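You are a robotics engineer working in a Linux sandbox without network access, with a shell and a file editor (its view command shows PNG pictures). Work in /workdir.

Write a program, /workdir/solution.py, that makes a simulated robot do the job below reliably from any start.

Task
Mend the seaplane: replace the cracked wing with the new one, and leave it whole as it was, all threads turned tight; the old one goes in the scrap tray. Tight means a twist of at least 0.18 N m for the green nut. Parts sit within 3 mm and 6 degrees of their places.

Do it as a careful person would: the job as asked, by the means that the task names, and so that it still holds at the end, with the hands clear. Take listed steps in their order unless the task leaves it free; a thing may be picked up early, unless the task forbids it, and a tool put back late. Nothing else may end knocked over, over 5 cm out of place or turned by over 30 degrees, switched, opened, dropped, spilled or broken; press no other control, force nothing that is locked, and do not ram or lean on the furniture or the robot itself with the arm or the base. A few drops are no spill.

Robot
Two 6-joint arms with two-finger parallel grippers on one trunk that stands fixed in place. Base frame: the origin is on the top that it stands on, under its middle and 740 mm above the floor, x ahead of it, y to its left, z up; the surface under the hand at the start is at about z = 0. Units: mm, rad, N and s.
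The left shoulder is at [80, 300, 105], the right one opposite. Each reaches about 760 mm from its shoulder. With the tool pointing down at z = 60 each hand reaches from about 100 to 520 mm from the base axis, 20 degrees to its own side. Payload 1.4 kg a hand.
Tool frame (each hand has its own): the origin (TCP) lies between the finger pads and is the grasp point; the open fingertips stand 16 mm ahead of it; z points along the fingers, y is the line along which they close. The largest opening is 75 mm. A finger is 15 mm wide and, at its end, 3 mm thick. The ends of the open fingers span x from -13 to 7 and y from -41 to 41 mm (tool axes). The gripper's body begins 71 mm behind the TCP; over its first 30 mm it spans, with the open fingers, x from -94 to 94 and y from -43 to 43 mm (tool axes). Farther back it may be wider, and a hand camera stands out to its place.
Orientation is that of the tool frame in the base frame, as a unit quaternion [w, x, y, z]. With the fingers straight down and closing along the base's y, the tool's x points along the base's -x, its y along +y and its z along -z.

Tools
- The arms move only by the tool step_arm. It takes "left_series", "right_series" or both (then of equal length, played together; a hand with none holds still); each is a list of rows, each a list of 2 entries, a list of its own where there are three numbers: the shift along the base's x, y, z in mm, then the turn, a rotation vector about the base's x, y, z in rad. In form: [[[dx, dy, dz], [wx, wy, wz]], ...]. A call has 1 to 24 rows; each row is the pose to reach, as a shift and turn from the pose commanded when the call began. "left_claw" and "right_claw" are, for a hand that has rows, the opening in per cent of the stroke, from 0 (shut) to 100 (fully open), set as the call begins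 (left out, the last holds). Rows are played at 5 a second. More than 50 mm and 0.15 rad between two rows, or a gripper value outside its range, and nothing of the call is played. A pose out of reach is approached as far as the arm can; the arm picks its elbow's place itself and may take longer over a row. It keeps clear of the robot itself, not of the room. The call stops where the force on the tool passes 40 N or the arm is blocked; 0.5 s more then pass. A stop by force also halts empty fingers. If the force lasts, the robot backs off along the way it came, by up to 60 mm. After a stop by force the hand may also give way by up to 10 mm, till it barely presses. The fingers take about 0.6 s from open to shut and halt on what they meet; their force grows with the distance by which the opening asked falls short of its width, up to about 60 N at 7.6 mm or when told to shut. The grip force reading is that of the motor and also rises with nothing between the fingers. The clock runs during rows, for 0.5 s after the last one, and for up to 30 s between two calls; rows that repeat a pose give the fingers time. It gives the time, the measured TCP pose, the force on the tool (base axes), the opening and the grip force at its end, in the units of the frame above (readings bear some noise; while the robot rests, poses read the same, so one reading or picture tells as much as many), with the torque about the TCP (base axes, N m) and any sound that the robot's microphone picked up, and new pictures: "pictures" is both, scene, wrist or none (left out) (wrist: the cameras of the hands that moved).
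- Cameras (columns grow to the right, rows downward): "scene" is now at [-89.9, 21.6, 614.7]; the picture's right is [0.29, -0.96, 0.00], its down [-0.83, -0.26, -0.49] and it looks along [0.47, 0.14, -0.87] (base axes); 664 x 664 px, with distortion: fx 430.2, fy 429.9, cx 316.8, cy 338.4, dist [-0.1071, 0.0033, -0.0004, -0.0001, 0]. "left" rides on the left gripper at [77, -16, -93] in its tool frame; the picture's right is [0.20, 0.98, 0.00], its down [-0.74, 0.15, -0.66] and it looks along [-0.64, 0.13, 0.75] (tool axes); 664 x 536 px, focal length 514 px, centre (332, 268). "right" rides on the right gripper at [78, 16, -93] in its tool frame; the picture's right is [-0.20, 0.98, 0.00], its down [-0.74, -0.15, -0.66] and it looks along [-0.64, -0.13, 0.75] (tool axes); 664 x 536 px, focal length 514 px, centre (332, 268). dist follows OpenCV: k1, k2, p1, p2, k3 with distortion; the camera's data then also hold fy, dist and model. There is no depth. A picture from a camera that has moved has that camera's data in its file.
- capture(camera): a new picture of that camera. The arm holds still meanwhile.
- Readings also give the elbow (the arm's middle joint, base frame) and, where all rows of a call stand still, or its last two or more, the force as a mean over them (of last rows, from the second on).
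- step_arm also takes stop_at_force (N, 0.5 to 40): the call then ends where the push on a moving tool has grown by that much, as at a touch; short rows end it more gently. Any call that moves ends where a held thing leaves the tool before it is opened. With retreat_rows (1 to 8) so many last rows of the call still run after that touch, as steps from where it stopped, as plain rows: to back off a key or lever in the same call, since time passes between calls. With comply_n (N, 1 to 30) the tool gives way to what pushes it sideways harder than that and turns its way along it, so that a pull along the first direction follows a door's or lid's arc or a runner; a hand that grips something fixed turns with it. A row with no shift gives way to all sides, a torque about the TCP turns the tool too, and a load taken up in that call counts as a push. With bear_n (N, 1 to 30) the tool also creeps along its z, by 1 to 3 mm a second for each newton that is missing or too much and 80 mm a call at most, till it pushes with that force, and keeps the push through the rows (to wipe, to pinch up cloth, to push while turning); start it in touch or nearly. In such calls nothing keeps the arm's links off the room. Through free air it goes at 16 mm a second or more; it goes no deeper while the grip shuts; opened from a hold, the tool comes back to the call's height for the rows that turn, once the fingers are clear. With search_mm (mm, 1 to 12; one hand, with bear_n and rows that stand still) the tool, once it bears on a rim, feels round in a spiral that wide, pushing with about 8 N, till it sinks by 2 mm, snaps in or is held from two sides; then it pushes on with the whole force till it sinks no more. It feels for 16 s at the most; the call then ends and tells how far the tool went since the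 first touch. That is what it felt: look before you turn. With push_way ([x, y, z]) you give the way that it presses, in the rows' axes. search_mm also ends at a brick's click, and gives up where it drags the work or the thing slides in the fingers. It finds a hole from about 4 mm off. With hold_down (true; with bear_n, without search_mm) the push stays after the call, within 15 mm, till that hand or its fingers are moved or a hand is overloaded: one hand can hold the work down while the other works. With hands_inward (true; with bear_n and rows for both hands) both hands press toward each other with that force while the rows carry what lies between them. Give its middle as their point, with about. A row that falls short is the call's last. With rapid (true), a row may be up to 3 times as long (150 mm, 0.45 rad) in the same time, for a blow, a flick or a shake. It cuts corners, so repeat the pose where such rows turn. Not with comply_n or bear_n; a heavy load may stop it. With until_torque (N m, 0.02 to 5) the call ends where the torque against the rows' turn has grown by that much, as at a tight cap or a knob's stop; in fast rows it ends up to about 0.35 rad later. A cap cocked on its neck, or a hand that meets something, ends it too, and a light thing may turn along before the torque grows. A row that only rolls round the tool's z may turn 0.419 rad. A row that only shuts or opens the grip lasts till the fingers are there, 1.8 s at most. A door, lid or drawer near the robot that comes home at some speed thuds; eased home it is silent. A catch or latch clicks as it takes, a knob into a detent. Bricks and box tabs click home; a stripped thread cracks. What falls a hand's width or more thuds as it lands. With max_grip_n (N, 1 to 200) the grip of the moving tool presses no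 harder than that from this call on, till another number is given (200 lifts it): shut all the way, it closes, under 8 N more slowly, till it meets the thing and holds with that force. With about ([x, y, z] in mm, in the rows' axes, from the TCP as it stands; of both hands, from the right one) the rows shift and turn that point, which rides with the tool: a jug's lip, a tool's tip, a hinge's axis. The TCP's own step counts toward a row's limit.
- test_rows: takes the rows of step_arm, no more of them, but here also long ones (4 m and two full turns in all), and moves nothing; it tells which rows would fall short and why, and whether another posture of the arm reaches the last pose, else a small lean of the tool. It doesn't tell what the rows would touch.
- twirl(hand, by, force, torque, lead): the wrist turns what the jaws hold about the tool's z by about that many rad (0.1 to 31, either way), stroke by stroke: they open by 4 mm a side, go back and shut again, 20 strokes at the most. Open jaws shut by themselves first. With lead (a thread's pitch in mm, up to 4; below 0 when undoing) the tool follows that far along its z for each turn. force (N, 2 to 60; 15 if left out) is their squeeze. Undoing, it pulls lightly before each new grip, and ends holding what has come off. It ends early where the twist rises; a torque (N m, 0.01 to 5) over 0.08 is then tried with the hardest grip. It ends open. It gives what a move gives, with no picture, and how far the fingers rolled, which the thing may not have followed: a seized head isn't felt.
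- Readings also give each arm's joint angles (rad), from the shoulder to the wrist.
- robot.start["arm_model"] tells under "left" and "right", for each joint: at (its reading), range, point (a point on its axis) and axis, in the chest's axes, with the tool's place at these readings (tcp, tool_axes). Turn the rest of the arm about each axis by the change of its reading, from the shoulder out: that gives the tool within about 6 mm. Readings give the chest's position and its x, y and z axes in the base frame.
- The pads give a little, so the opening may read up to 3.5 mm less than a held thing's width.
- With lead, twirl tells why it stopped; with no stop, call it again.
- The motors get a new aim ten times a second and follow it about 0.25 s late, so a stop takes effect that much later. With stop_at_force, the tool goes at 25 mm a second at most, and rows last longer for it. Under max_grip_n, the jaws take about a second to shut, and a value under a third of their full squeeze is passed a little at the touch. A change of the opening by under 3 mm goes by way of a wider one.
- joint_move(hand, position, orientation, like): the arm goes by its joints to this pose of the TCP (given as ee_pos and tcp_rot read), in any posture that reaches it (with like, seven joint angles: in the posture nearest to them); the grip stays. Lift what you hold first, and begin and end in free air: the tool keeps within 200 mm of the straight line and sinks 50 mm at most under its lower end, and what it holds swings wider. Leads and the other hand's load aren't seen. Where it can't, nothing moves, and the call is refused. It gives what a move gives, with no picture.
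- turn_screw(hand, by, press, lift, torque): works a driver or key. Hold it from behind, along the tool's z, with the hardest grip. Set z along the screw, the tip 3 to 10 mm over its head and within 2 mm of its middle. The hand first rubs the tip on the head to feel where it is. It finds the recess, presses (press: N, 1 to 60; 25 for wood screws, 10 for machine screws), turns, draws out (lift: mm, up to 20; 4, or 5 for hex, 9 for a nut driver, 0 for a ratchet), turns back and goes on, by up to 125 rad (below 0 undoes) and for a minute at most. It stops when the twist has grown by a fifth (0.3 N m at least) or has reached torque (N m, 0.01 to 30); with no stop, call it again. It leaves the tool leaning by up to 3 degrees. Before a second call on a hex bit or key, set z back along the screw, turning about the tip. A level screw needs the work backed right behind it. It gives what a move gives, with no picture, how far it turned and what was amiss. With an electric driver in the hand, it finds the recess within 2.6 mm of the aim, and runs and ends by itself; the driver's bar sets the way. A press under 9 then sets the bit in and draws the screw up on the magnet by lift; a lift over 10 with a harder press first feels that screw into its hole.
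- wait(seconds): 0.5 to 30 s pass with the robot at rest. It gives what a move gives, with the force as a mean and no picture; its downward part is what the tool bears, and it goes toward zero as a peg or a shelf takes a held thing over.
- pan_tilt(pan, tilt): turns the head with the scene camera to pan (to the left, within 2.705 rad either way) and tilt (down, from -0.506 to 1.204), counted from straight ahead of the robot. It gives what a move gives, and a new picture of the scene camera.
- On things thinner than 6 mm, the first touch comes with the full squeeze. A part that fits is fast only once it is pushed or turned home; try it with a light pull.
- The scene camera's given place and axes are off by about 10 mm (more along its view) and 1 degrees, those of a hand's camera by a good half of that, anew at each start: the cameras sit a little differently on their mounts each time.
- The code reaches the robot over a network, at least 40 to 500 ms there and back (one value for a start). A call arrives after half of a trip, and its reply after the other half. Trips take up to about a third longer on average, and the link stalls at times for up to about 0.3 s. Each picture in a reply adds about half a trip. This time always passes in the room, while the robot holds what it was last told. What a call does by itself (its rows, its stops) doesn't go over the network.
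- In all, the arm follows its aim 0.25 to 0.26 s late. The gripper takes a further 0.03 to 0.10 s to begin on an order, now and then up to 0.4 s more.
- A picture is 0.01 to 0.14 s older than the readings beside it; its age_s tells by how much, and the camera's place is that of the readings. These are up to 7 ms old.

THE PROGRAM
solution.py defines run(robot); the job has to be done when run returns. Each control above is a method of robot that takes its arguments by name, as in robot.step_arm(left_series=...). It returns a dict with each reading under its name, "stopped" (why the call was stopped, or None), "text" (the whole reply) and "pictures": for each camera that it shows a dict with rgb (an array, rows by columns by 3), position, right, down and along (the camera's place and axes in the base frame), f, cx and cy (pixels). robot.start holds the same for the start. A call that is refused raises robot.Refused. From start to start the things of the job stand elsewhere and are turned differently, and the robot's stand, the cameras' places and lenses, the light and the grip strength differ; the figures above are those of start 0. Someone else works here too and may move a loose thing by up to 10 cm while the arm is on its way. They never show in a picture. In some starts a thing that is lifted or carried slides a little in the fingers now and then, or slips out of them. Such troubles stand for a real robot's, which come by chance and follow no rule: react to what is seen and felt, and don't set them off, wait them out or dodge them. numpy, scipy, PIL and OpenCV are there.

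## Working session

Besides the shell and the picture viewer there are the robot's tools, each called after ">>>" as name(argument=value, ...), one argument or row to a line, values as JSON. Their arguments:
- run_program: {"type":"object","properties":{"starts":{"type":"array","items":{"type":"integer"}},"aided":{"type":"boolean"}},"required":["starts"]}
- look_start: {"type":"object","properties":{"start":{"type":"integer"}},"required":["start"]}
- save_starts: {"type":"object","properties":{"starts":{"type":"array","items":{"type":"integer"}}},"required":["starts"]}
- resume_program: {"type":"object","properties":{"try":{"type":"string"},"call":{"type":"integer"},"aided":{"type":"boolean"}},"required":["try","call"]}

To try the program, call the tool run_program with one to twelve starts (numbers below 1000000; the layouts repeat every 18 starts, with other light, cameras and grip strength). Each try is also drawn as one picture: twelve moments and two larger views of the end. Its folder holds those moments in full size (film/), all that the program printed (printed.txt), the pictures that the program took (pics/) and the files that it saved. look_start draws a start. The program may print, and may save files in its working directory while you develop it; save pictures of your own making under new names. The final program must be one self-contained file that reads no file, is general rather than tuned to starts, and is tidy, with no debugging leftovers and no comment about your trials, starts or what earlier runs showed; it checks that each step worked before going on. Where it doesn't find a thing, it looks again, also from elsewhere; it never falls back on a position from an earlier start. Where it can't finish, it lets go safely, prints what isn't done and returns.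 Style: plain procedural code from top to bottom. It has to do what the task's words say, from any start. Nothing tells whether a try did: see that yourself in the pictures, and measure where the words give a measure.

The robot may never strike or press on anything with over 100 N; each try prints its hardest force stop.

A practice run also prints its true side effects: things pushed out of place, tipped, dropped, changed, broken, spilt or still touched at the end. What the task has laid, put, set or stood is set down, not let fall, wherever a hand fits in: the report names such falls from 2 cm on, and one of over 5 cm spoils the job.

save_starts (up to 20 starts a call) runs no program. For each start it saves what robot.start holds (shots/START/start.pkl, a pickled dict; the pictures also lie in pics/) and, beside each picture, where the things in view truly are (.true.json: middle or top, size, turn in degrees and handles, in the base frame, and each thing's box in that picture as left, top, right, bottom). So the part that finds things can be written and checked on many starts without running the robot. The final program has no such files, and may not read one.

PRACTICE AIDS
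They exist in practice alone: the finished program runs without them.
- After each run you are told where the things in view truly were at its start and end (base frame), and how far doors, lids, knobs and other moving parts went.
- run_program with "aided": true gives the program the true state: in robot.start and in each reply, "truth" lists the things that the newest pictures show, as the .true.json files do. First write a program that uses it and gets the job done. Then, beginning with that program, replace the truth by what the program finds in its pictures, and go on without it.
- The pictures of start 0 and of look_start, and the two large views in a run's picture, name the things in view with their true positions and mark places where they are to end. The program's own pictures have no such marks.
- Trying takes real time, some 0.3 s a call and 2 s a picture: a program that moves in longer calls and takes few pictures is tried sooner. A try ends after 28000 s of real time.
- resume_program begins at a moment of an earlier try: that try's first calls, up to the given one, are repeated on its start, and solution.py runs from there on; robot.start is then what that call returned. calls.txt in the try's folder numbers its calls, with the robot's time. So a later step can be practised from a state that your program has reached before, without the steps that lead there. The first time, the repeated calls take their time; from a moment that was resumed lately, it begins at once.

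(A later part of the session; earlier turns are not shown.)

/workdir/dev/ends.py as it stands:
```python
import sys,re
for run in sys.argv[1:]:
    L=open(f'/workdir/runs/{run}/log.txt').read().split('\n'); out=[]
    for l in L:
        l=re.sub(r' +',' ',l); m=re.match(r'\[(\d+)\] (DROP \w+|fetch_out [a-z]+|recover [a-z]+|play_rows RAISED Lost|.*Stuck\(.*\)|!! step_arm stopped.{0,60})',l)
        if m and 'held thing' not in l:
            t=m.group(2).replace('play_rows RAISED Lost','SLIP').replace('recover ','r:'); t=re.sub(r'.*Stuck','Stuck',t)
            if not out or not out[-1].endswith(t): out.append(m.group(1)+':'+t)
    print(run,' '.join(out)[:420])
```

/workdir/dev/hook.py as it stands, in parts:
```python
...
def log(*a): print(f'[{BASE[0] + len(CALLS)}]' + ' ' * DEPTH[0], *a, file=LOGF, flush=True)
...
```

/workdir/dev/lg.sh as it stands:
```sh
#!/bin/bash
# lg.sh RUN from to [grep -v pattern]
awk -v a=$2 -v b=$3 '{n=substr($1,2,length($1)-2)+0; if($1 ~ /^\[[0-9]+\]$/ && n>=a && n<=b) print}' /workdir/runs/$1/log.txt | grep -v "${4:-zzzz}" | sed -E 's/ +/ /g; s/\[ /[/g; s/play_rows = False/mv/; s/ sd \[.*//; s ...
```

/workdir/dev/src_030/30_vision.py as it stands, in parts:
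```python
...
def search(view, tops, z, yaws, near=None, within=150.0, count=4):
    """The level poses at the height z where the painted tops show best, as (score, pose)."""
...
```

>>> run_program(
  starts=[83,94,86,99,120,121,123,124,126,127],
  aided=true,
)

```text
start 83: the program ran to its end; ended at 1389 s after 702 calls; force stops 0; side effects: none; picture: runs/031_start83/film.png
truly, at the start (base frame, mm): seaplane body middle [197.0, 64.0, 70.0], turned -93.0 degrees; new wing middle [376.0, 278.0, 19.0], turned -7.0 degrees; cabin block middle [164.0, 66.0, 100.0], turned -93.0 degrees; yellow wing middle [164.0, 66.0, 123.0], turned -93.0 degrees; green nut middle [166.0, 99.0, 136.0], turned -93.0 degrees; green nut middle [162.0, 33.0, 136.0], turned -93.0 degrees; cracked wing middle [164.0, 66.0, 77.0], turned -93.0 degrees; scrap top [355.0, -170.0, 4.0], turned -90.0 degrees; wing rest middle [376.0, 278.0, 7.0], turned -97.0 degrees; scrap tray middle [355.0, -170.0, 14.0], turned -90.0 degrees; seaplane leaflet middle [637.0, 100.0, 133.0], turned -92.0 degrees
truly, at the end (base frame, mm): seaplane body middle [201.0, 60.0, 70.0], turned -105.0 degrees; new wing middle [169.0, 68.0, 77.0], turned -106.0 degrees; cabin block middle [169.0, 68.0, 100.0], turned 74.0 degrees; yellow wing middle [169.0, 68.0, 123.0], turned -104.0 degrees; green nut middle [178.0, 100.0, 136.0], turned -17.0 degrees; green nut middle [160.0, 36.0, 136.0], turned 62.0 degrees; cracked wing middle [357.0, -185.0, 9.0], turned -175.0 degrees; scrap top [355.0, -187.0, 4.0], turned -84.0 degrees; wing rest middle [376.0, 278.0, 7.0], turned -97.0 degrees; scrap tray middle [355.0, -187.0, 14.0], turned -84.0 degrees

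start 94: the program ran to its end; ended at 961 s after 404 calls; force stops 0; side effects: none; picture: runs/031_start94/film.png
truly, at the start (base frame, mm): seaplane body middle [233.0, -64.0, 70.0], turned -126.0 degrees; new wing middle [189.0, 152.0, 19.0], turned 7.0 degrees; cabin block middle [206.0, -45.0, 100.0], turned -126.0 degrees; yellow wing middle [206.0, -45.0, 123.0], turned -126.0 degrees; green nut middle [226.0, -18.0, 136.0], turned -126.0 degrees; green nut middle [187.0, -71.0, 136.0], turned -126.0 degrees; cracked wing middle [206.0, -45.0, 77.0], turned -126.0 degrees; scrap top [305.0, -320.0, 4.0], turned -90.0 degrees; scrap tray middle [305.0, -320.0, 14.0], turned -90.0 degrees; wing rest middle [189.0, 152.0, 7.0], turned -83.0 degrees; seaplane leaflet middle [606.0, -68.0, 133.0], turned -89.0 degrees
truly, at the end (base frame, mm): seaplane body middle [232.0, -66.0, 70.0], turned -118.0 degrees; new wing middle [189.0, 152.0, 19.0], turned 7.0 degrees; cabin block middle [666.0, -360.0, 21.0], turned -89.0 degrees; yellow wing middle [311.0, -440.0, 5.0], turned 180.0 degrees; green nut middle [376.0, -206.0, 8.0], turned 149.0 degrees; green nut middle [438.0, -145.0, 8.0], turned 179.0 degrees; cracked wing middle [310.0, -331.0, 9.0], turned -179.0 degrees; scrap top [303.0, -333.0, 4.0], turned -88.0 degrees; scrap tray middle [303.0, -333.0, 14.0], turned -88.0 degrees; wing rest middle [189.0, 152.0, 7.0], turned -83.0 degrees
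EXC <run_path>.Stuck: the cabin is out of reach

start 86: the program ran to its end; ended at 2031 s after 923 calls; force stops 0; side effects: none; picture: runs/031_start86/film.png
truly, at the start (base frame, mm): seaplane body middle [295.0, 88.0, 70.0], turned -55.0 degrees; new wing middle [300.0, 299.0, 19.0], turned -9.0 degrees; cabin block middle [267.0, 69.0, 100.0], turned -55.0 degrees; yellow wing middle [267.0, 69.0, 123.0], turned -55.0 degrees; green nut middle [248.0, 96.0, 136.0], turned -55.0 degrees; green nut middle [286.0, 42.0, 136.0], turned -55.0 degrees; cracked wing middle [267.0, 69.0, 77.0], turned -55.0 degrees; scrap top [355.0, -170.0, 4.0], turned -90.0 degrees; wing rest middle [300.0, 299.0, 7.0], turned -99.0 degrees; scrap tray middle [355.0, -170.0, 14.0], turned -90.0 degrees; seaplane leaflet middle [651.0, 123.0, 133.0], turned -89.0 degrees
truly, at the end (base frame, mm): seaplane body middle [292.0, 83.0, 70.0], turned -70.0 degrees; new wing middle [261.0, 72.0, 77.0], turned -71.0 degrees; cabin block middle [261.0, 71.0, 100.0], turned 109.0 degrees; yellow wing middle [261.0, 71.0, 123.0], turned -71.0 degrees; green nut middle [250.0, 103.0, 136.0], turned -85.0 degrees; green nut middle [272.0, 41.0, 136.0], turned 61.0 degrees; cracked wing middle [361.0, -178.0, 9.0], turned 1.0 degrees; scrap top [354.0, -176.0, 4.0], turned -88.0 degrees; wing rest middle [304.0, 304.0, 7.0], turned -104.0 degrees; scrap tray middle [354.0, -176.0, 14.0], turned -88.0 degrees

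start 99: the program ran to its end; ended at 1558 s after 785 calls; force stops 0; side effects: none; picture: runs/031_start99/film.png
truly, at the start (base frame, mm): seaplane body middle [285.0, 0.0, 70.0], turned -76.0 degrees; new wing middle [325.0, 165.0, 19.0], turned 8.0 degrees; cabin block middle [253.0, -8.0, 100.0], turned -76.0 degrees; yellow wing middle [253.0, -8.0, 123.0], turned -76.0 degrees; green nut middle [245.0, 24.0, 136.0], turned -76.0 degrees; green nut middle [261.0, -40.0, 136.0], turned -76.0 degrees; cracked wing middle [253.0, -8.0, 77.0], turned -76.0 degrees; scrap top [355.0, -270.0, 4.0], turned -90.0 degrees; scrap tray middle [355.0, -270.0, 14.0], turned -90.0 degrees; wing rest middle [325.0, 165.0, 7.0], turned -82.0 degrees; seaplane leaflet middle [637.0, -55.0, 133.0], turned -90.0 degrees
truly, at the end (base frame, mm): seaplane body middle [281.0, 0.0, 70.0], turned -80.0 degrees; new wing middle [249.0, -6.0, 77.0], turned -80.0 degrees; cabin block middle [248.0, -6.0, 100.0], turned -80.0 degrees; yellow wing middle [248.0, -6.0, 123.0], turned -79.0 degrees; green nut middle [242.0, 27.0, 136.0], turned -41.0 degrees; green nut middle [254.0, -38.0, 136.0], turned -27.0 degrees; cracked wing middle [366.0, -266.0, 9.0], turned 0.0 degrees; scrap top [355.0, -268.0, 4.0], turned -90.0 degrees; scrap tray middle [355.0, -268.0, 14.0], turned -90.0 degrees; wing rest middle [325.0, 165.0, 7.0], turned -82.0 degrees

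start 120: the program ran to its end; ended at 1422 s after 610 calls; force stops 0; side effects: none; picture: runs/031_start120/film.png
truly, at the start (base frame, mm): seaplane body middle [197.0, 22.0, 70.0], turned -103.0 degrees; new wing middle [300.0, 247.0, 19.0], turned 9.0 degrees; cabin block middle [165.0, 29.0, 100.0], turned -103.0 degrees; yellow wing middle [165.0, 29.0, 123.0], turned -103.0 degrees; green nut middle [172.0, 62.0, 136.0], turned -103.0 degrees; green nut middle [157.0, -3.0, 136.0], turned -103.0 degrees; cracked wing middle [165.0, 29.0, 77.0], turned -103.0 degrees; scrap top [305.0, -220.0, 4.0], turned -90.0 degrees; wing rest middle [300.0, 247.0, 7.0], turned -81.0 degrees; scrap tray middle [305.0, -220.0, 14.0], turned -90.0 degrees; seaplane leaflet middle [564.0, 129.0, 133.0], turned -88.0 degrees
truly, at the end (base frame, mm): seaplane body middle [200.0, 26.0, 70.0], turned -103.0 degrees; new wing middle [167.0, 33.0, 77.0], turned -103.0 degrees; cabin block middle [167.0, 33.0, 100.0], turned -103.0 degrees; yellow wing middle [167.0, 33.0, 123.0], turned -103.0 degrees; green nut middle [174.0, 66.0, 136.0], turned 30.0 degrees; green nut middle [261.0, 29.0, 8.0], turned -43.0 degrees; cracked wing middle [308.0, -230.0, 9.0], turned 179.0 degrees; scrap top [305.0, -227.0, 4.0], turned -90.0 degrees; wing rest middle [301.0, 247.0, 7.0], turned -81.0 degrees; scrap tray middle [305.0, -227.0, 14.0], turned -90.0 degrees; seaplane leaflet middle [564.0, 129.0, 133.0], turned -88.0 degrees
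EXC <run_path>.Stuck: the second nut is out of reach

start 121: the program ran to its end; ended at 1440 s after 746 calls; force stops 0; side effects: none; picture: runs/031_start121/film.png
truly, at the start (base frame, mm): seaplane body middle [334.0, 79.0, 70.0], turned -95.0 degrees; new wing middle [271.0, 227.0, 19.0], turned 5.0 degrees; cabin block middle [301.0, 82.0, 100.0], turned -95.0 degrees; yellow wing middle [301.0, 82.0, 123.0], turned -95.0 degrees; green nut middle [304.0, 115.0, 136.0], turned -95.0 degrees; green nut middle [298.0, 50.0, 136.0], turned -95.0 degrees; cracked wing middle [301.0, 82.0, 77.0], turned -95.0 degrees; scrap top [355.0, -170.0, 4.0], turned -90.0 degrees; scrap tray middle [355.0, -170.0, 14.0], turned -90.0 degrees; wing rest middle [271.0, 227.0, 7.0], turned -85.0 degrees; seaplane leaflet middle [614.0, 165.0, 133.0], turned -98.0 degrees
truly, at the end (base frame, mm): seaplane body middle [333.0, 72.0, 70.0], turned -110.0 degrees; new wing middle [302.0, 83.0, 77.0], turned -110.0 degrees; cabin block middle [302.0, 83.0, 100.0], turned -110.0 degrees; yellow wing middle [302.0, 83.0, 123.0], turned -109.0 degrees; green nut middle [313.0, 114.0, 136.0], turned -69.0 degrees; green nut middle [291.0, 52.0, 136.0], turned -76.0 degrees; cracked wing middle [356.0, -172.0, 9.0], turned -179.0 degrees; scrap top [355.0, -170.0, 4.0], turned -90.0 degrees; wing rest middle [271.0, 227.0, 7.0], turned -85.0 degrees; scrap tray middle [355.0, -170.0, 14.0], turned -90.0 degrees

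start 123: the program ran to its end; ended at 1658 s after 811 calls; force stops 0; side effects: none; picture: runs/031_start123/film.png
truly, at the start (base frame, mm): seaplane body middle [384.0, -106.0, 70.0], turned -101.0 degrees; new wing middle [221.0, 155.0, 19.0], turned 0.0 degrees; cabin block middle [352.0, -100.0, 100.0], turned -101.0 degrees; yellow wing middle [352.0, -100.0, 123.0], turned -101.0 degrees; green nut middle [358.0, -67.0, 136.0], turned -101.0 degrees; green nut middle [346.0, -132.0, 136.0], turned -101.0 degrees; cracked wing middle [352.0, -100.0, 77.0], turned -101.0 degrees; scrap top [355.0, -270.0, 4.0], turned -90.0 degrees; scrap tray middle [355.0, -270.0, 14.0], turned -90.0 degrees; wing rest middle [221.0, 155.0, 7.0], turned -90.0 degrees; seaplane leaflet middle [646.0, -41.0, 133.0], turned -94.0 degrees
truly, at the end (base frame, mm): seaplane body middle [379.0, -103.0, 70.0], turned -103.0 degrees; new wing middle [347.0, -95.0, 77.0], turned 77.0 degrees; cabin block middle [347.0, -95.0, 100.0], turned -104.0 degrees; yellow wing middle [347.0, -95.0, 123.0], turned -103.0 degrees; green nut middle [354.0, -63.0, 136.0], turned 139.0 degrees; green nut middle [339.0, -128.0, 136.0], turned -37.0 degrees; cracked wing middle [367.0, -274.0, 9.0], turned 177.0 degrees; scrap top [356.0, -270.0, 4.0], turned -90.0 degrees; scrap tray middle [356.0, -270.0, 14.0], turned -90.0 degrees; wing rest middle [221.0, 155.0, 7.0], turned -90.0 degrees

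start 124: the program ran to its end; ended at 1530 s after 758 calls; force stops 0; side effects: none; picture: runs/031_start124/film.png
truly, at the start (base frame, mm): seaplane body middle [339.0, 93.0, 70.0], turned -129.0 degrees; new wing middle [285.0, 331.0, 19.0], turned -20.0 degrees; cabin block middle [313.0, 114.0, 100.0], turned -129.0 degrees; yellow wing middle [313.0, 114.0, 123.0], turned -129.0 degrees; green nut middle [333.0, 140.0, 136.0], turned -129.0 degrees; green nut middle [292.0, 88.0, 136.0], turned -129.0 degrees; cracked wing middle [313.0, 114.0, 77.0], turned -129.0 degrees; scrap top [305.0, -120.0, 4.0], turned -90.0 degrees; wing rest middle [285.0, 331.0, 7.0], turned -110.0 degrees; scrap tray middle [305.0, -120.0, 14.0], turned -90.0 degrees; seaplane leaflet middle [602.0, 63.0, 133.0], turned -89.0 degrees
truly, at the end (base frame, mm): seaplane body middle [342.0, 88.0, 70.0], turned -137.0 degrees; new wing middle [320.0, 112.0, 77.0], turned 43.0 degrees; cabin block middle [320.0, 112.0, 100.0], turned -137.0 degrees; yellow wing middle [319.0, 112.0, 123.0], turned -136.0 degrees; green nut middle [343.0, 135.0, 136.0], turned -54.0 degrees; green nut middle [295.0, 90.0, 136.0], turned -105.0 degrees; cracked wing middle [313.0, -133.0, 9.0], turned 178.0 degrees; scrap top [309.0, -135.0, 4.0], turned -92.0 degrees; wing rest middle [285.0, 331.0, 7.0], turned -110.0 degrees; scrap tray middle [309.0, -135.0, 14.0], turned -92.0 degrees

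start 126: the program ran to its end; ended at 2226 s after 751 calls; force stops 0; side effects: none; picture: runs/031_start126/film.png
truly, at the start (base frame, mm): seaplane body middle [259.0, 82.0, 70.0], turned -70.0 degrees; new wing middle [385.0, 329.0, 19.0], turned 33.0 degrees; cabin block middle [228.0, 71.0, 100.0], turned -70.0 degrees; yellow wing middle [228.0, 71.0, 123.0], turned -70.0 degrees; green nut middle [217.0, 102.0, 136.0], turned -70.0 degrees; green nut middle [239.0, 40.0, 136.0], turned -70.0 degrees; cracked wing middle [228.0, 71.0, 77.0], turned -70.0 degrees; scrap top [355.0, -120.0, 4.0], turned -90.0 degrees; wing rest middle [385.0, 329.0, 7.0], turned -57.0 degrees; scrap tray middle [355.0, -120.0, 14.0], turned -90.0 degrees; seaplane leaflet middle [645.0, 175.0, 133.0], turned -87.0 degrees
truly, at the end (base frame, mm): 
EXC <run_path>.Stuck: the first nut was not found

start 127: the program ran to its end; ended at 1693 s after 735 calls; force stops 0; side effects: none; picture: runs/031_start127/film.png
truly, at the start (base frame, mm): seaplane body middle [213.0, -7.0, 70.0], turned -91.0 degrees; new wing middle [233.0, 191.0, 19.0], turned 5.0 degrees; cabin block middle [180.0, -6.0, 100.0], turned -91.0 degrees; yellow wing middle [180.0, -6.0, 123.0], turned -91.0 degrees; green nut middle [181.0, 27.0, 136.0], turned -91.0 degrees; green nut middle [179.0, -39.0, 136.0], turned -91.0 degrees; cracked wing middle [180.0, -6.0, 77.0], turned -91.0 degrees; scrap top [355.0, -220.0, 4.0], turned -90.0 degrees; scrap tray middle [355.0, -220.0, 14.0], turned -90.0 degrees; wing rest middle [233.0, 191.0, 7.0], turned -85.0 degrees; seaplane leaflet middle [663.0, -27.0, 133.0], turned -90.0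 degrees
truly, at the end (base frame, mm): seaplane body middle [205.0, -10.0, 70.0], turned -98.0 degrees; new wing middle [172.0, -5.0, 77.0], turned -99.0 degrees; cabin block middle [172.0, -5.0, 100.0], turned -99.0 degrees; yellow wing middle [171.0, -5.0, 123.0], turned -98.0 degrees; green nut middle [177.0, 28.0, 136.0], turned -26.0 degrees; green nut middle [167.0, -38.0, 136.0], turned -33.0 degrees; cracked wing middle [361.0, -221.0, 9.0], turned -180.0 degrees; scrap top [355.0, -225.0, 4.0], turned -88.0 degrees; scrap tray middle [355.0, -225.0, 14.0], turned -88.0 degrees; wing rest middle [233.0, 191.0, 7.0], turned -85.0 degrees
```

```bash
cd /workdir; R=$(cd runs; ls -d 031_*); python3 dev/ends.py $R 2>&1 | cut -c1-420; cat dev/story.sh
```

```text
031_start120 257:DROP yellow 259:r:yellow 382:r:first 503:DROP second 505:r:second 538:fetch_out second 538:Stuck('the second nut is out of reach') 538:r:second 570:fetch_out second 570:Stuck('the second nut is out of reach') 570:r:second 605:fetch_out second 605:Stuck('the second nut is out of reach')
031_start121 396:DROP yellow 398:r:yellow
031_start123 349:DROP cabin 351:r:cabin 414:DROP first 416:r:first 422:fetch_out first 433:r:first 587:DROP second 589:r:second
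031_start124 285:DROP cabin 287:r:cabin 316:DROP cracked 318:r:cracked 349:DROP new 351:r:new 394:DROP cabin 396:r:cabin
031_start126 126:DROP first 128:r:first 263:DROP second 265:r:second 271:fetch_out second 323:DROP yellow 325:r:yellow 356:SLIP 356:r:cabin 371:DROP cabin 373:r:cabin 393:DROP cracked 395:r:cracked 490:DROP yellow 492:r:yellow 618:DROP first 620:r:first 660:Stuck('the first nut was not found') 660:r:first 701:Stuck('the first nut was not found') 701:r:first 747:Stuck('the first nut was not found')
031_start127 315:DROP new 317:r:new 371:DROP cabin 373:r:cabin 408:DROP yellow 410:r:yellow 416:fetch_out yellow 430:r:yellow
031_start83 283:DROP cabin 285:r:cabin 304:DROP cracked 306:r:cracked 373:DROP cabin 375:r:cabin
031_start86 277:DROP yellow 279:r:yellow 285:fetch_out yellow 296:r:yellow 303:fetch_out yellow 310:r:yellow 349:DROP cabin 351:r:cabin 393:Stuck('there is no free spot for the cracked wing') 402:r:cracked 452:r:new 503:DROP cabin 505:r:cabin 619:r:first 634:DROP first 636:r:first 753:r:second
031_start94 267:SLIP 267:r:yellow 304:DROP cabin 306:r:cabin 336:fetch_out cabin 341:r:cabin 347:fetch_out cabin 352:r:cabin 358:fetch_out cabin 358:Stuck('the cabin is out of reach') 358:r:cabin 364:fetch_out cabin 364:Stuck('the cabin is out of reach') 364:r:cabin 370:fetch_out cabin 370:Stuck('the cabin is out of reach') 391:fetch_out cabin 391:Stuck('the cabin is out of reach') 391:r:cabin 394:fetch_out cabin 394
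031_start99 332:DROP cracked 334:r:cracked 399:DROP cabin 401:r:cabin
#!/bin/bash
# story.sh RUN from to [name-filter]
grep -E "TRUTH|=====|RAISED|DROP|choose_|room_for|locate|recover|lay_down |fetch_out|!!|sight_part|close_on" /workdir/runs/$1/log.txt | awk -F'[][]' -v a=$2 -v b=$3 '$2>=a && $2<=b' | sed -E 's/ +/ /g; s/\[ /[/g' | grep -v -E "(take|take_for|grasp|line_up|slide_on|put_aside|start_thread|lay_down|unscrew|fetch_out|recover) RAISED" | grep -v -E "${4:-zzzz}" | uniq | cut -c1-${W:-150}
```

```bash
cd /workdir && W=200 dev/story.sh 031_start94 300 400 | head -60
```

```text
[304] DROP cabin at [146.3 78.9 133.5 -9.3 4. ]
[305] !! step_arm None | heard: thud
[306] recover cabin
[310] TRUTH {'cabin bloc': [(187, -230, 21, 176, 90)], 'scrap tray': [(303, -324, 14, -88, 0)]}
[310] locate cabin ([198.2 -212.5 133.5 -126.2 4. ])
[312] sight_part = True 
[312] choose_grip = (right,[-16.9 -27.3 0.2 -18. 90. ]) 
[313] sight_part = True 
[314] sight_part = True 
[317] close_on = True r [196.1 -230.2 46.3 177. 18.1] F[-1.4 -0.1 0.5] Mz -0.01 w35.2
[320] TRUTH {'cabin bloc': [(189, -231, 65, 176, 90)]}
[320] choose_spot = [530. -360. 18. -90. 0.] 
[320] lay_down right [530. -360. 18. -90. 0.] [0. 0. 8.9 0. 35. ]
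[322] TRUTH {'cabin bloc': [(528, -366, 64, -91, 144)]}
[330] TRUTH {'cabin bloc': [(559, -368, 21, -91, 90)], 'scrap tray': [(302, -324, 14, -88, 0)]}
[330] sight_part = True 
[330] look_at RAISED Lost('cabin')
[330] recover cabin
[334] locate cabin ([554.1 -361.3 21.5 -91.2 89.9])
[336] sight_part = True 
[336] choose_grip = None 
[336] fetch_out cabin
[336] choose_grip = None 
[336] room_for = None 
[341] recover cabin
[345] TRUTH {'cabin bloc': [(614, -384, 21, -79, 90)]}
[345] locate cabin ([556.4 -361.7 20.3 -90.7 89.9])
[347] sight_part = True 
[347] choose_grip = None 
[347] fetch_out cabin
[347] choose_grip = None 
[347] room_for = None 
[352] recover cabin
[356] TRUTH {'cabin bloc': [(666, -360, 21, -89, 90)]}
[356] locate cabin ([611.5 -376.7 20.9 -77.9 89.8])
[358] sight_part = True 
[358] choose_grip = None 
[358] fetch_out cabin
[358] choose_grip = None 
[358] room_for = None 
[358] choose_grip = None 
[358] recover cabin
[362] locate cabin ([662.9 -352.1 21.2 -87.2 89.7])
[364] sight_part = True 
[364] choose_grip = None 
[364] fetch_out cabin
[364] choose_grip = None 
[364] room_for = None 
[364] choose_grip = None 
[364] recover cabin
[368] locate cabin ([663.5 -351.9 20.4 -87.7 90. ])
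[370] sight_part = True 
[370] choose_grip = None 
[370] fetch_out cabin
[370] choose_grip = None 
[370] room_for = None 
[370] choose_grip = None 
[370] ===== 5 scrap cracked wing sim 873.4 real 871
[372] choose_grip = (right,[1.7 0. 14. -0. 6. ]) 
[376] close_on = True r [193.7 -48.6 89.6 -117.1 6. ] F[-0.5 1.2 0.4] Mz 0.00 w47.6
```

```bash
cd /workdir && W=200 dev/story.sh 031_start120 500 575 | head -50; echo; W=200 dev/story.sh 031_start126 615 665 | head -30
```

```text
[500] close_on = True l [246.2 340.1 19.1 -179.6 3.8] F[-0.3 -0.9 0. ] Mz 0.01 w26.5
[503] DROP second nut at [48.5 83. 124.6 89.8 8.7]
[505] recover second nut
[510] TRUTH {'green nut': [(174, 66, 136, 30, 0), (261, 29, 8, -43, 180)]}
[510] locate second nut ([238.5 -28. 124.6 -11.7 8.7])
[512] TRUTH {'green nut': [(174, 66, 136, 30, 0)]}
[512] sight_part = False 
[513] sight_part = False 
[515] sight_part = False 
[516] sight_part = False 
[517] sight_part = False 
[519] sight_part = False 
[522] sight_part = False 
[523] sight_part = False 
[525] sight_part = False 
[526] sight_part = False 
[527] sight_part = False 
[529] sight_part = False 
[537] TRUTH {'green nut': [(174, 66, 136, 30, 0), (261, 29, 8, -43, 180)]}
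[538] sight_part = True 
[538] fetch_out second nut
[538] choose_grip = (left,[-0. 0. 11.5 -150. 0. ]) 
[538] choose_grip = None 
[538] room_for = None 
[538] choose_grip = None 
[538] recover second nut
[542] locate second nut ([259.9 32.8 8.5 15.3 0.1])
[544] TRUTH {'green nut': [(174, 66, 136, 30, 0)]}
[544] sight_part = False 
[545] sight_part = False 
[547] sight_part = False 
[548] sight_part = False 
[549] sight_part = False 
[551] sight_part = False 
[554] sight_part = False 
[555] sight_part = False 
[557] sight_part = False 
[558] sight_part = False 
[559] sight_part = False 
[561] sight_part = False 
[569] TRUTH {'green nut': [(174, 66, 136, 30, 0), (261, 29, 8, -43, 180)]}
[570] sight_part = True 
[570] fetch_out second nut
[570] choose_grip = (left,[0. 0. 11.5 150. 0. ]) 
[570] choose_grip = None 
[570] room_for = None 
[570] choose_grip = None 
[570] recover second nut
[574] locate second nut ([260.9 32.8 7.9 17.9 0.1])

[615] close_on = True r [251.9 -242. 19.9 -60.9 0.6] F[0. 0. -0.5] Mz 0.01 w26.0
[618] DROP first nut at [41. -63.3 142.2 -46.1 13.6]
[619] !! step_arm None | heard: thud
[620] recover first nut
[624] locate first nut ([190.4 0.1 142.2 -103.1 13.6])
[628] sight_part = False 
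[629] sight_part = False 
[631] sight_part = False 
[637] sight_part = False 
[638] sight_part = False 
[640] sight_part = False 
[648] sight_part = False 
[649] sight_part = False 
[651] sight_part = False 
[660] locate RAISED Stuck('the first nut was not found')
[660] recover first nut
```

```bash
cd /workdir && grep -h 'play_rows RAISED Lost' runs/0[123]*/log.txt | sed 's/.*Lost//' | sort | uniq -c; ls -d runs/0[123]* | wc -l; W=220 dev/lg.sh 031_start94 320 330 'fit#'; W=220 dev/lg.sh 031_start126 615 631 'fit#' | head -40; ls runs/031_start126/pics | awk -F_ '$1>=619 && $1<=660' | grep png | tr '\n' ' '
```

```text
     13 ('cabin')
      3 ('cracked wing')
      1 ('first nut')
      3 ('new wing')
      5 ('yellow wing')
116
[320] TRUTH {'cabin bloc': [(189, -231, 65, 176, 90)]}
[320] choose_spot = [530. -360. 18. -90. 0.] 
[320] lay_down right [530. -360. 18. -90. 0.] [0. 0. 8.9 0. 35. ]
[322] TRUTH {'cabin bloc': [(528, -366, 64, -91, 144)]}
[322] mv n31 r [504.5 -343.4 79.1 -104.7 55.7] F[-1.3 0.3 -0.5] Mz 0.01 w35.2 err[-4. 0.8 -7.9 1.3] spare 33
[322] check_grip = True 
[322] lower right [530. -360. 26.9 -90. 35. ] (30,18,6,-2)
[323] mv n5 r [507.8 -343.9 70.1 -104.5 56.2] F[-1. -0.4 -0.1] Mz -0.04 w35.2 err[-0.7 0.4 -1.6 0.7] spare 33
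[324] mv n5 r [508.2 -344.9 58.3 -104.6 56.2] F[0.2 0.7 0.7] Mz -0.01 w35.2 err[-0.4 -0.5 -1.4 0.7] spare 33
[325] mv n5 r [507. -345.1 46.9 -104.6 56.1] F[-0.4 0. 0.2] Mz 0.02 w35.2 err[-1.6 -0.7 -0.8 0.9] spare 33
[326] mv n4 r [509.6 -344.8 43.7 -104.8 56.9] F[1. -0.2 0.4] Mz -0.04 w35.2 err[1.1 -0.4 4.1 0.4] spare 33
[327] mv n3 r [512.3 -345.2 46.9 -105.2 58.1] F[1. -0.1 0.4] Mz 0.00 w42.5 err[3.7 -0.9 7.3 1.4] spare 33
[328] mv n8 r [488.1 -335.1 61.9 -105.1 58.1] F[0.5 0.3 -1. ] Mz 0.06 w42.5 err[-0.4 0.9 -0.8 0.1] spare 34
[329] mv n3 r [486.7 -334.9 100.4 -104.9 58.2] F[-0.8 -0.5 -3.3] Mz -0.01 w42.5 err[-1.4 0.1 3.6 0.2] spare 34
[330] TRUTH {'cabin bloc': [(559, -368, 21, -91, 90)], 'scrap tray': [(302, -324, 14, -88, 0)]}
[330] mv n1 r [486.6 -334.9 100. -104.9 58.2] F[0.3 0.1 -1. ] Mz -0.02 w42.5 err[-0.1 -0.1 -0.4 0. ] spare 34
[330] sight_part = True 
[330] look_at RAISED Lost('cabin')
[330] lay_down RAISED Lost('cabin')
[330] put_aside RAISED Lost('cabin')
[330] recover cabin
[615] mv n3 r [251.9 -242. 19.9 -60.9 0.6] F[0. 0. -0.5] Mz 0.01 w26.0 err[0. 0.1 -1.2 0.2] spare 29
[615] close_on = True r [251.9 -242. 19.9 -60.9 0.6] F[0. 0. -0.5] Mz 0.01 w26.0
[615] lift_free right first nut 45.00
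[616] mv n1 r [251.9 -241.8 28.4 -60.8 0.9] F[0.9 -0.6 -0.2] Mz 0.00 w26.0 err[-0.8 -0.2 -0.5 0.3] spare 29
[617] mv n5 r [252.9 -241.2 64.3 -61. 0.7] F[-0.5 -0.2 -1.4] Mz 0.03 w26.0 err[0.2 0.4 -0.6 0.3] spare 25
[618] mv n16 r [190.2 -1.4 151.5 -134.2 13.2] F[2.5 3.7 1.1] Mz -0.01 w26.0 err[1.2 0.9 -0.5 0.6] spare 19
[618] DROP first nut at [41. -63.3 142.2 -46.1 13.6]
[619] !! step_arm None | heard: thud
[619] mv n3 r [187.3 -34.8 151.5 -133.9 13.6] F[1.6 2.8 1.8] Mz -0.03 w45.8 err[-0.5 -1.6 -0.5 0.1] spare 20
[620] take_for RAISED Lost('first nut')
[620] start_thread RAISED Lost('first nut')
[620] recover first nut
[621] mv n3 r [187.6 -34.9 151.3 -133.9 13.5] F[0.7 -0.3 -0.2] Mz -0.03 w52.1 err[0.3 -0.1 -0.2 0.1] spare 20
[622] mv n4 r [187. -34.5 191.3 -133.9 13.9] F[-0.6 -1. -0.7] Mz -0.01 w52.1 err[-0.5 0.5 -0.1 0.4] spare 11
[622] refind_plane first nut
[623] mv n21 r [284.5 -458.8 189. 147.2 24.1] F[0.2 1.2 -0.5] Mz -0.07 w52.1 err[-1.7 -0. 0.7 0.5] spare 23
[624] find_furniture = True 
[624] locate first nut ([190.4 0.1 142.2 -103.1 13.6])
[628] mv n21 l [168.9 67.2 194.4 115.8 12.1] F[-0.5 0.1 -0.6] Mz -0.01 w74.9 err[-1.3 0.2 0.4 0.5] spare 10
[628] sight_part = False 
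[629] mv n14 l [144.6 88.1 192.4 -173.1 23.8] F[0.4 -0.7 0.6] Mz -0.01 w74.9 err[-0.2 0.3 -0.1 0.2] spare 20
[629] sight_part = False 
[631] mv n26 l [189.5 62.4 186.3 44.8 11.9] F[-0.3 -1.8 0.5] Mz 0.10 w74.9 err[1.4 -0. 0.1 0.1] spare 13
[631] sight_part = False 
619_scene.png 621_left.png 624_scene.png 625_scene.png 626_left.png 633_left.png 634_left.png 635_left.png 641_left.png 646_left.png 656_left.png 659_right.png 660_right.png 
```

```bash
cd /workdir && ls runs/031_start126/pics | grep png | sort -n | tail -75 | tr '\n' ' '; cat dev/mont.py
```

```text
675_scene.png 676_left.png 677_left.png 679_left.png 682_scene.png 683_scene.png 684_scene.png 685_left.png 686_left.png 688_left.png 690_left.png 691_left.png 692_left.png 694_right.png 696_left.png 697_left.png 699_left.png 702_right.png 704_left.png 705_left.png 708_right.png 709_right.png 713_scene.png 714_left.png 715_left.png 717_left.png 720_scene.png 721_scene.png 722_scene.png 723_left.png 724_left.png 726_left.png 729_scene.png 730_scene.png 731_scene.png 732_left.png 733_left.png 734_left.png 736_right.png 738_left.png 739_left.png 741_left.png 744_right.png 746_left.png 747_left.png 749_right.png 750_right.png 754_scene.png 755_left.png 756_left.png 758_left.png 761_scene.png 762_scene.png 763_scene.png 764_left.png 765_left.png 767_left.png 770_scene.png 771_scene.png 772_scene.png 773_left.png 774_left.png 776_left.png 778_left.png 779_left.png 780_left.png 782_right.png 784_left.png 785_left.png 787_left.png 790_right.png 792_left.png 793_left.png 795_right.png 796_right.png import sys,cv2,numpy as np
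def mont(files,cols=3,out='/tmp/m.png',scale=1.0):
    ims=[cv2.imread(f) if isinstance(f,str) else f for f in files]
    if scale!=1: ims=[cv2.resize(i,None,fx=scale,fy=scale,interpolation=cv2.INTER_AREA if scale<1 else cv2.INTER_CUBIC) for i in ims]
    H=max(i.shape[0] for i in ims);W=max(i.shape[1] for i in ims)
    rows=(len(ims)+cols-1)//cols
    o=np.zeros((rows*H,min(cols,len(ims))*W,3),np.uint8)
    for k,i in enumerate(ims):
        i=i.copy()
        if isinstance(files[k],str): cv2.putText(i,files[k].split('/')[-1][:-4],(4,16),0,0.5,(255,0,255),1)
        o[k//cols*H:k//cols*H+i.shape[0],k%cols*W:k%cols*W+i.shape[1]]=i
    cv2.imwrite(out,o)
if __name__=='__main__':
    mont(sys.argv[3:],int(sys.argv[1]),scale=float(sys.argv[2]))
```

View /workdir/runs/031_start126/film.png

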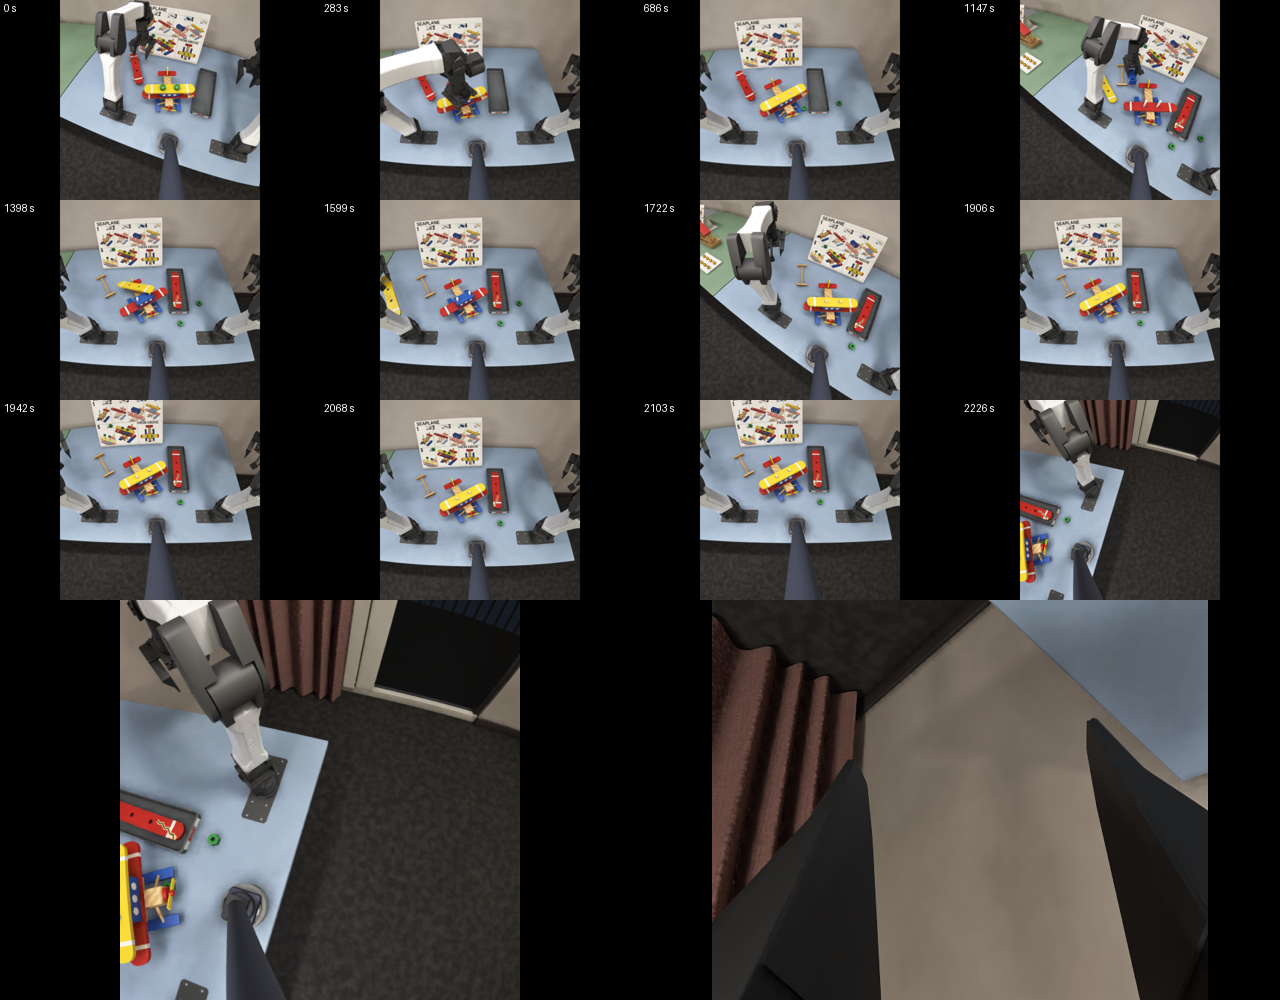

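```bash
cd /workdir/runs/031_start126/pics && python3 /workdir/dev/mont.py 4 0.5 675_scene.png 676_left.png 677_left.png 679_left.png 682_scene.png 685_left.png 686_left.png 688_left.png 690_left.png 691_left.png 692_left.png 694_right.png 696_left.png 697_left.png 699_left.png 702_right.png; grep -h "green nut" 67[0-9]*.true.json 2>/dev/null | head -3
```

```text
(no output)
```

View /tmp/m.png

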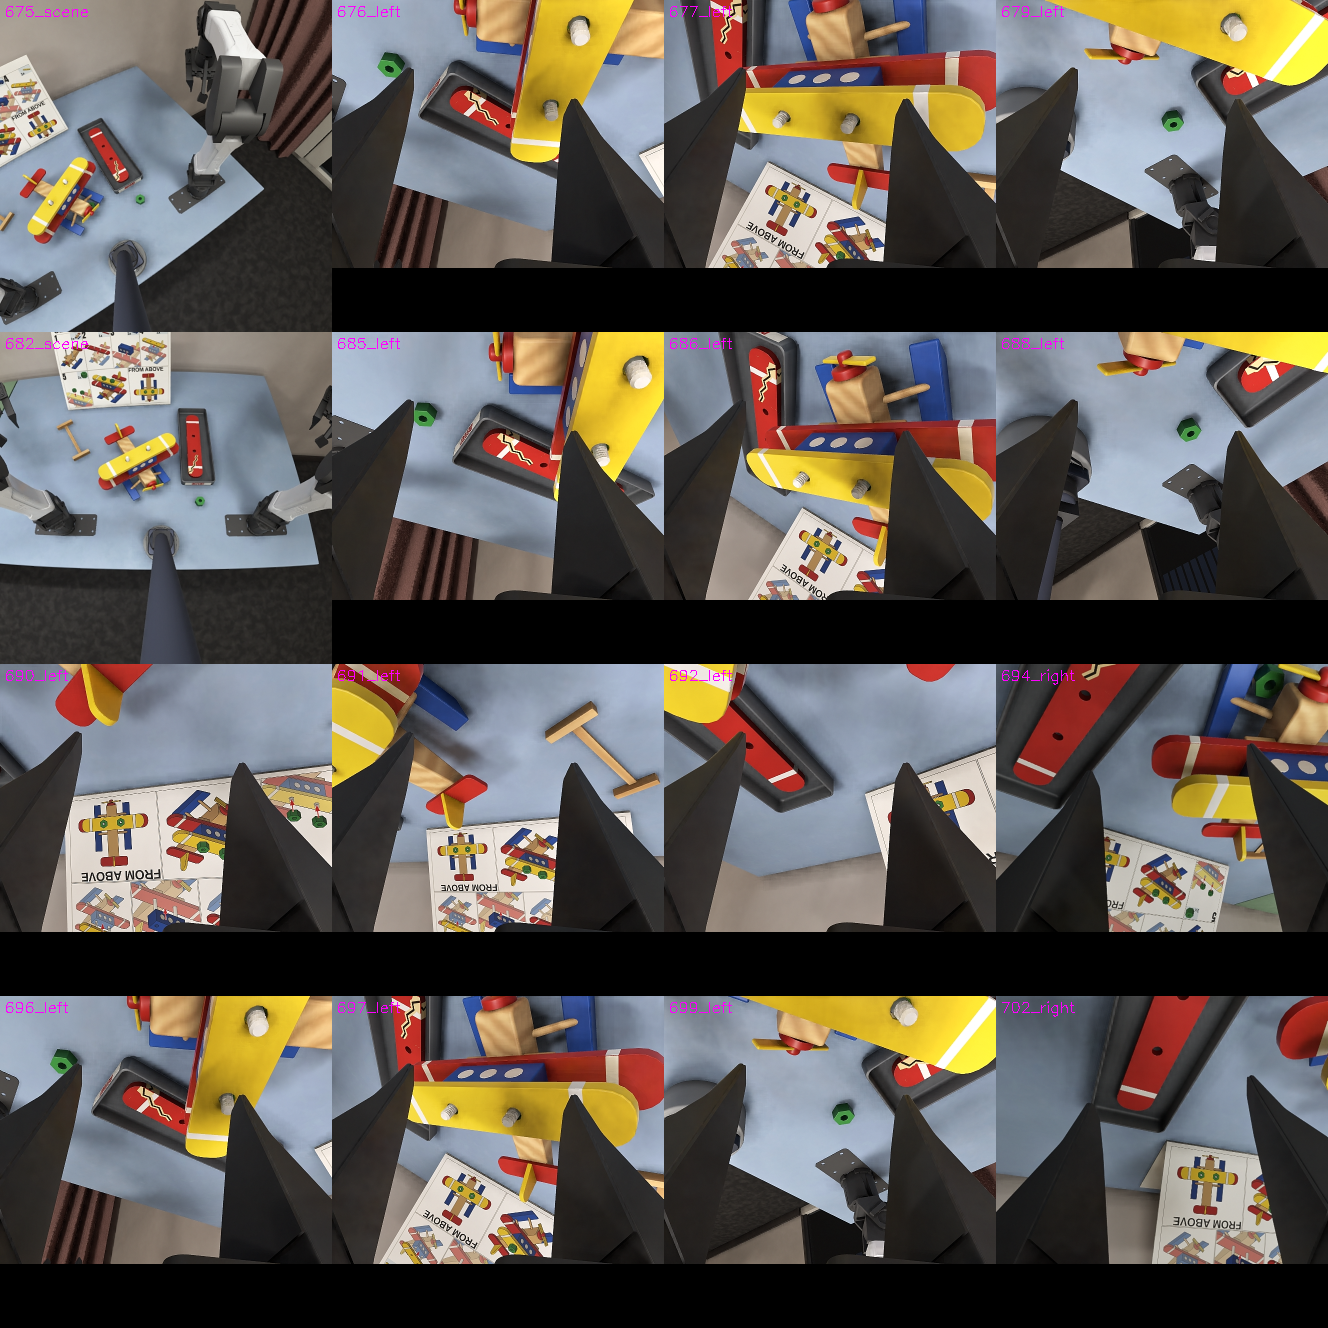

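```bash
cd /workdir && cat > dev/t32.py <<'EOF'
import glob,re,collections
cnt=collections.Counter(); full=0; seen=set()
for f in sorted(glob.glob('/workdir/runs/0[123]*/log.txt')):
    L=open(f).read().split('\n'); step=''
    if sum('=====' in l for l in L)>12: full+=1
    for i,l in enumerate(L):
        if '=====' in l: step=' '.join(l.split()[3:6]).replace(' sim','')
        if 'held thing left' in l and '!!' in l:
            key=(f.split('_start')[1].split('/')[0],step)
            nxt=[re.sub(' +',' ',x)[:150] for x in L[i:i+40] if 'TRUTH' in x][:1]
            prev=[re.sub(' +',' ',x)[:40] for x in L[max(0,i-25):i] if re.search('lay_down|line_up|lift_free|lower|put_aside',x)][-1:]
            if key in seen: continue
            seen.add(key); cnt[step]+=1; print(f.split('/')[-2],step,prev,nxt)
print(full,cnt)
EOF
python3 dev/t32.py | cut -c1-260
```

```text
018_start0 put_on new wing ['[345] line_up left [ 0. 0. 77. 0.1 0. ] '] ["[346] TRUTH {'new wing': [(388, 328, 19, 32, 0)]}"]
018_start1 take_off cabin ['[291] lift_free left cabin 67.00'] ["[299] TRUTH {'cabin bloc': [(194, -18, 100, -75, 0)], 'cracked wi': [(195, -17, 77, -75, 0)]}"]
019_start15 put_on cabin ['[379] line_up right [ 0. 0. 100. 0. 0.] '] ["[380] TRUTH {'cabin bloc': [(495, -364, 21, -167, 90)], 'scrap tray': [(355, -269, 14, -90, 0)]}"]
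020_start0 put_on cabin ['[353] lift_free left cabin 45.00'] ["[358] TRUTH {'cabin bloc': [(223, 454, 18, 89, 0)]}"]
020_start1 take_apart yellow wing ['[270] lower right [ 290. -340. 5. 180. 0'] ["[276] TRUTH {'yellow win': [(297, -337, 5, -180, 0)]}"]
020_start15 take_apart cabin ['[308] lay_down right [ 170. -460. 18. 18'] ["[313] TRUTH {'cabin bloc': [(207, -450, 18, -179, 0)]}"]
025_start59 put_on cabin ['[409] lift_free right cabin 45.00'] ["[415] TRUTH {'cabin bloc': [(549, -377, 18, -149, 0)]}"]
025_start62 put_on cabin ['[368] lift_free right cabin 45.00'] ["[374] TRUTH {'cabin bloc': [(371, -385, 18, 180, 0)]}"]
025_start66 put_on cabin ['[344] line_up left [ -0. 0. 100. 0. 0.] '] ["[345] TRUTH {'cabin bloc': [(372, 19, 21, -64, 90)]}"]
025_start72 put_on new wing ['[313] line_up left [-0. -0. 77. -0. 0.] '] ["[314] TRUTH {'new wing': [(372, 327, 19, 39, 0)], 'wing rest': [(383, 329, 7, -54, 0)]}"]
026_start79 screw_on first nut ['[559] lift_free left first nut 45.00'] ["[565] TRUTH {'green nut': [(469, 183, 8, -111, 0), (284, -292, 8, -88, 0)]}"]
026_start81 put_on cabin ['[410] line_up left [ -0. -0. 100. -0. 0.'] ["[411] TRUTH {'cabin bloc': [(278, 340, 18, -10, 0)]}"]
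027_start89 scrap cracked wing ['[353] lay_down right [ 357.5 -222.5 9. 1'] ["[354] TRUTH {'cracked wi': [(223, -64, 52, -130, 21)]}"]
028_start89 put_on cabin ['[419] lay_down left [350. 380. 18. 0. 0.'] ["[425] TRUTH {'green nut': [(256, 320, 8, -59, 0), (398, 183, 8, -59, 0)]}"]
030_start109 take_apart cabin ['[270] lift_free right cabin 67.00'] ["[278] TRUTH {'seaplane b': [(213, -7, 70, -88, 0)]}"]
030_start109 scrap cracked wing ['[311] lay_down right [ 352.5 -222.5 9. 1'] ["[312] TRUTH {'seaplane b': [(213, -8, 70, -87, 0)], 'cracked wi': [(185, -9, 140, -85, 43)]}"]
030_start109 put_on new wing ['[359] line_up left [ 0. 0. 77. -0. 0.] 6'] ["[360] TRUTH {'new wing': [(212, 97, 15, -4, 25)]}"]
030_start109 put_on yellow wing ['[425] line_up right [ 0. 0. 123. 0. 0.] '] ["[426] TRUTH {'yellow win': [(329, -185, 30, -146, 11)], 'green nut': [(259, 279, 8, -60, 0), (399, -91, 8, 179, 0)], 'cracked wi': [(363, -219, 9, 180"]
031_start94 take_apart yellow wing ['[265] lift_free right yellow wing 31.00'] ["[271] TRUTH {'cabin bloc': [(203, -50, 100, -118, 0)], 'green nut': [(376, -206, 8, 149, 0), (438, -145, 8, 179, 0)]}"]
52 Counter({'put_on cabin': 7, 'put_on new wing': 3, 'take_apart yellow wing': 2, 'take_apart cabin': 2, 'scrap cracked wing': 2, 'take_off cabin': 1, 'screw_on first nut': 1, 'put_on yellow wing': 1})
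```

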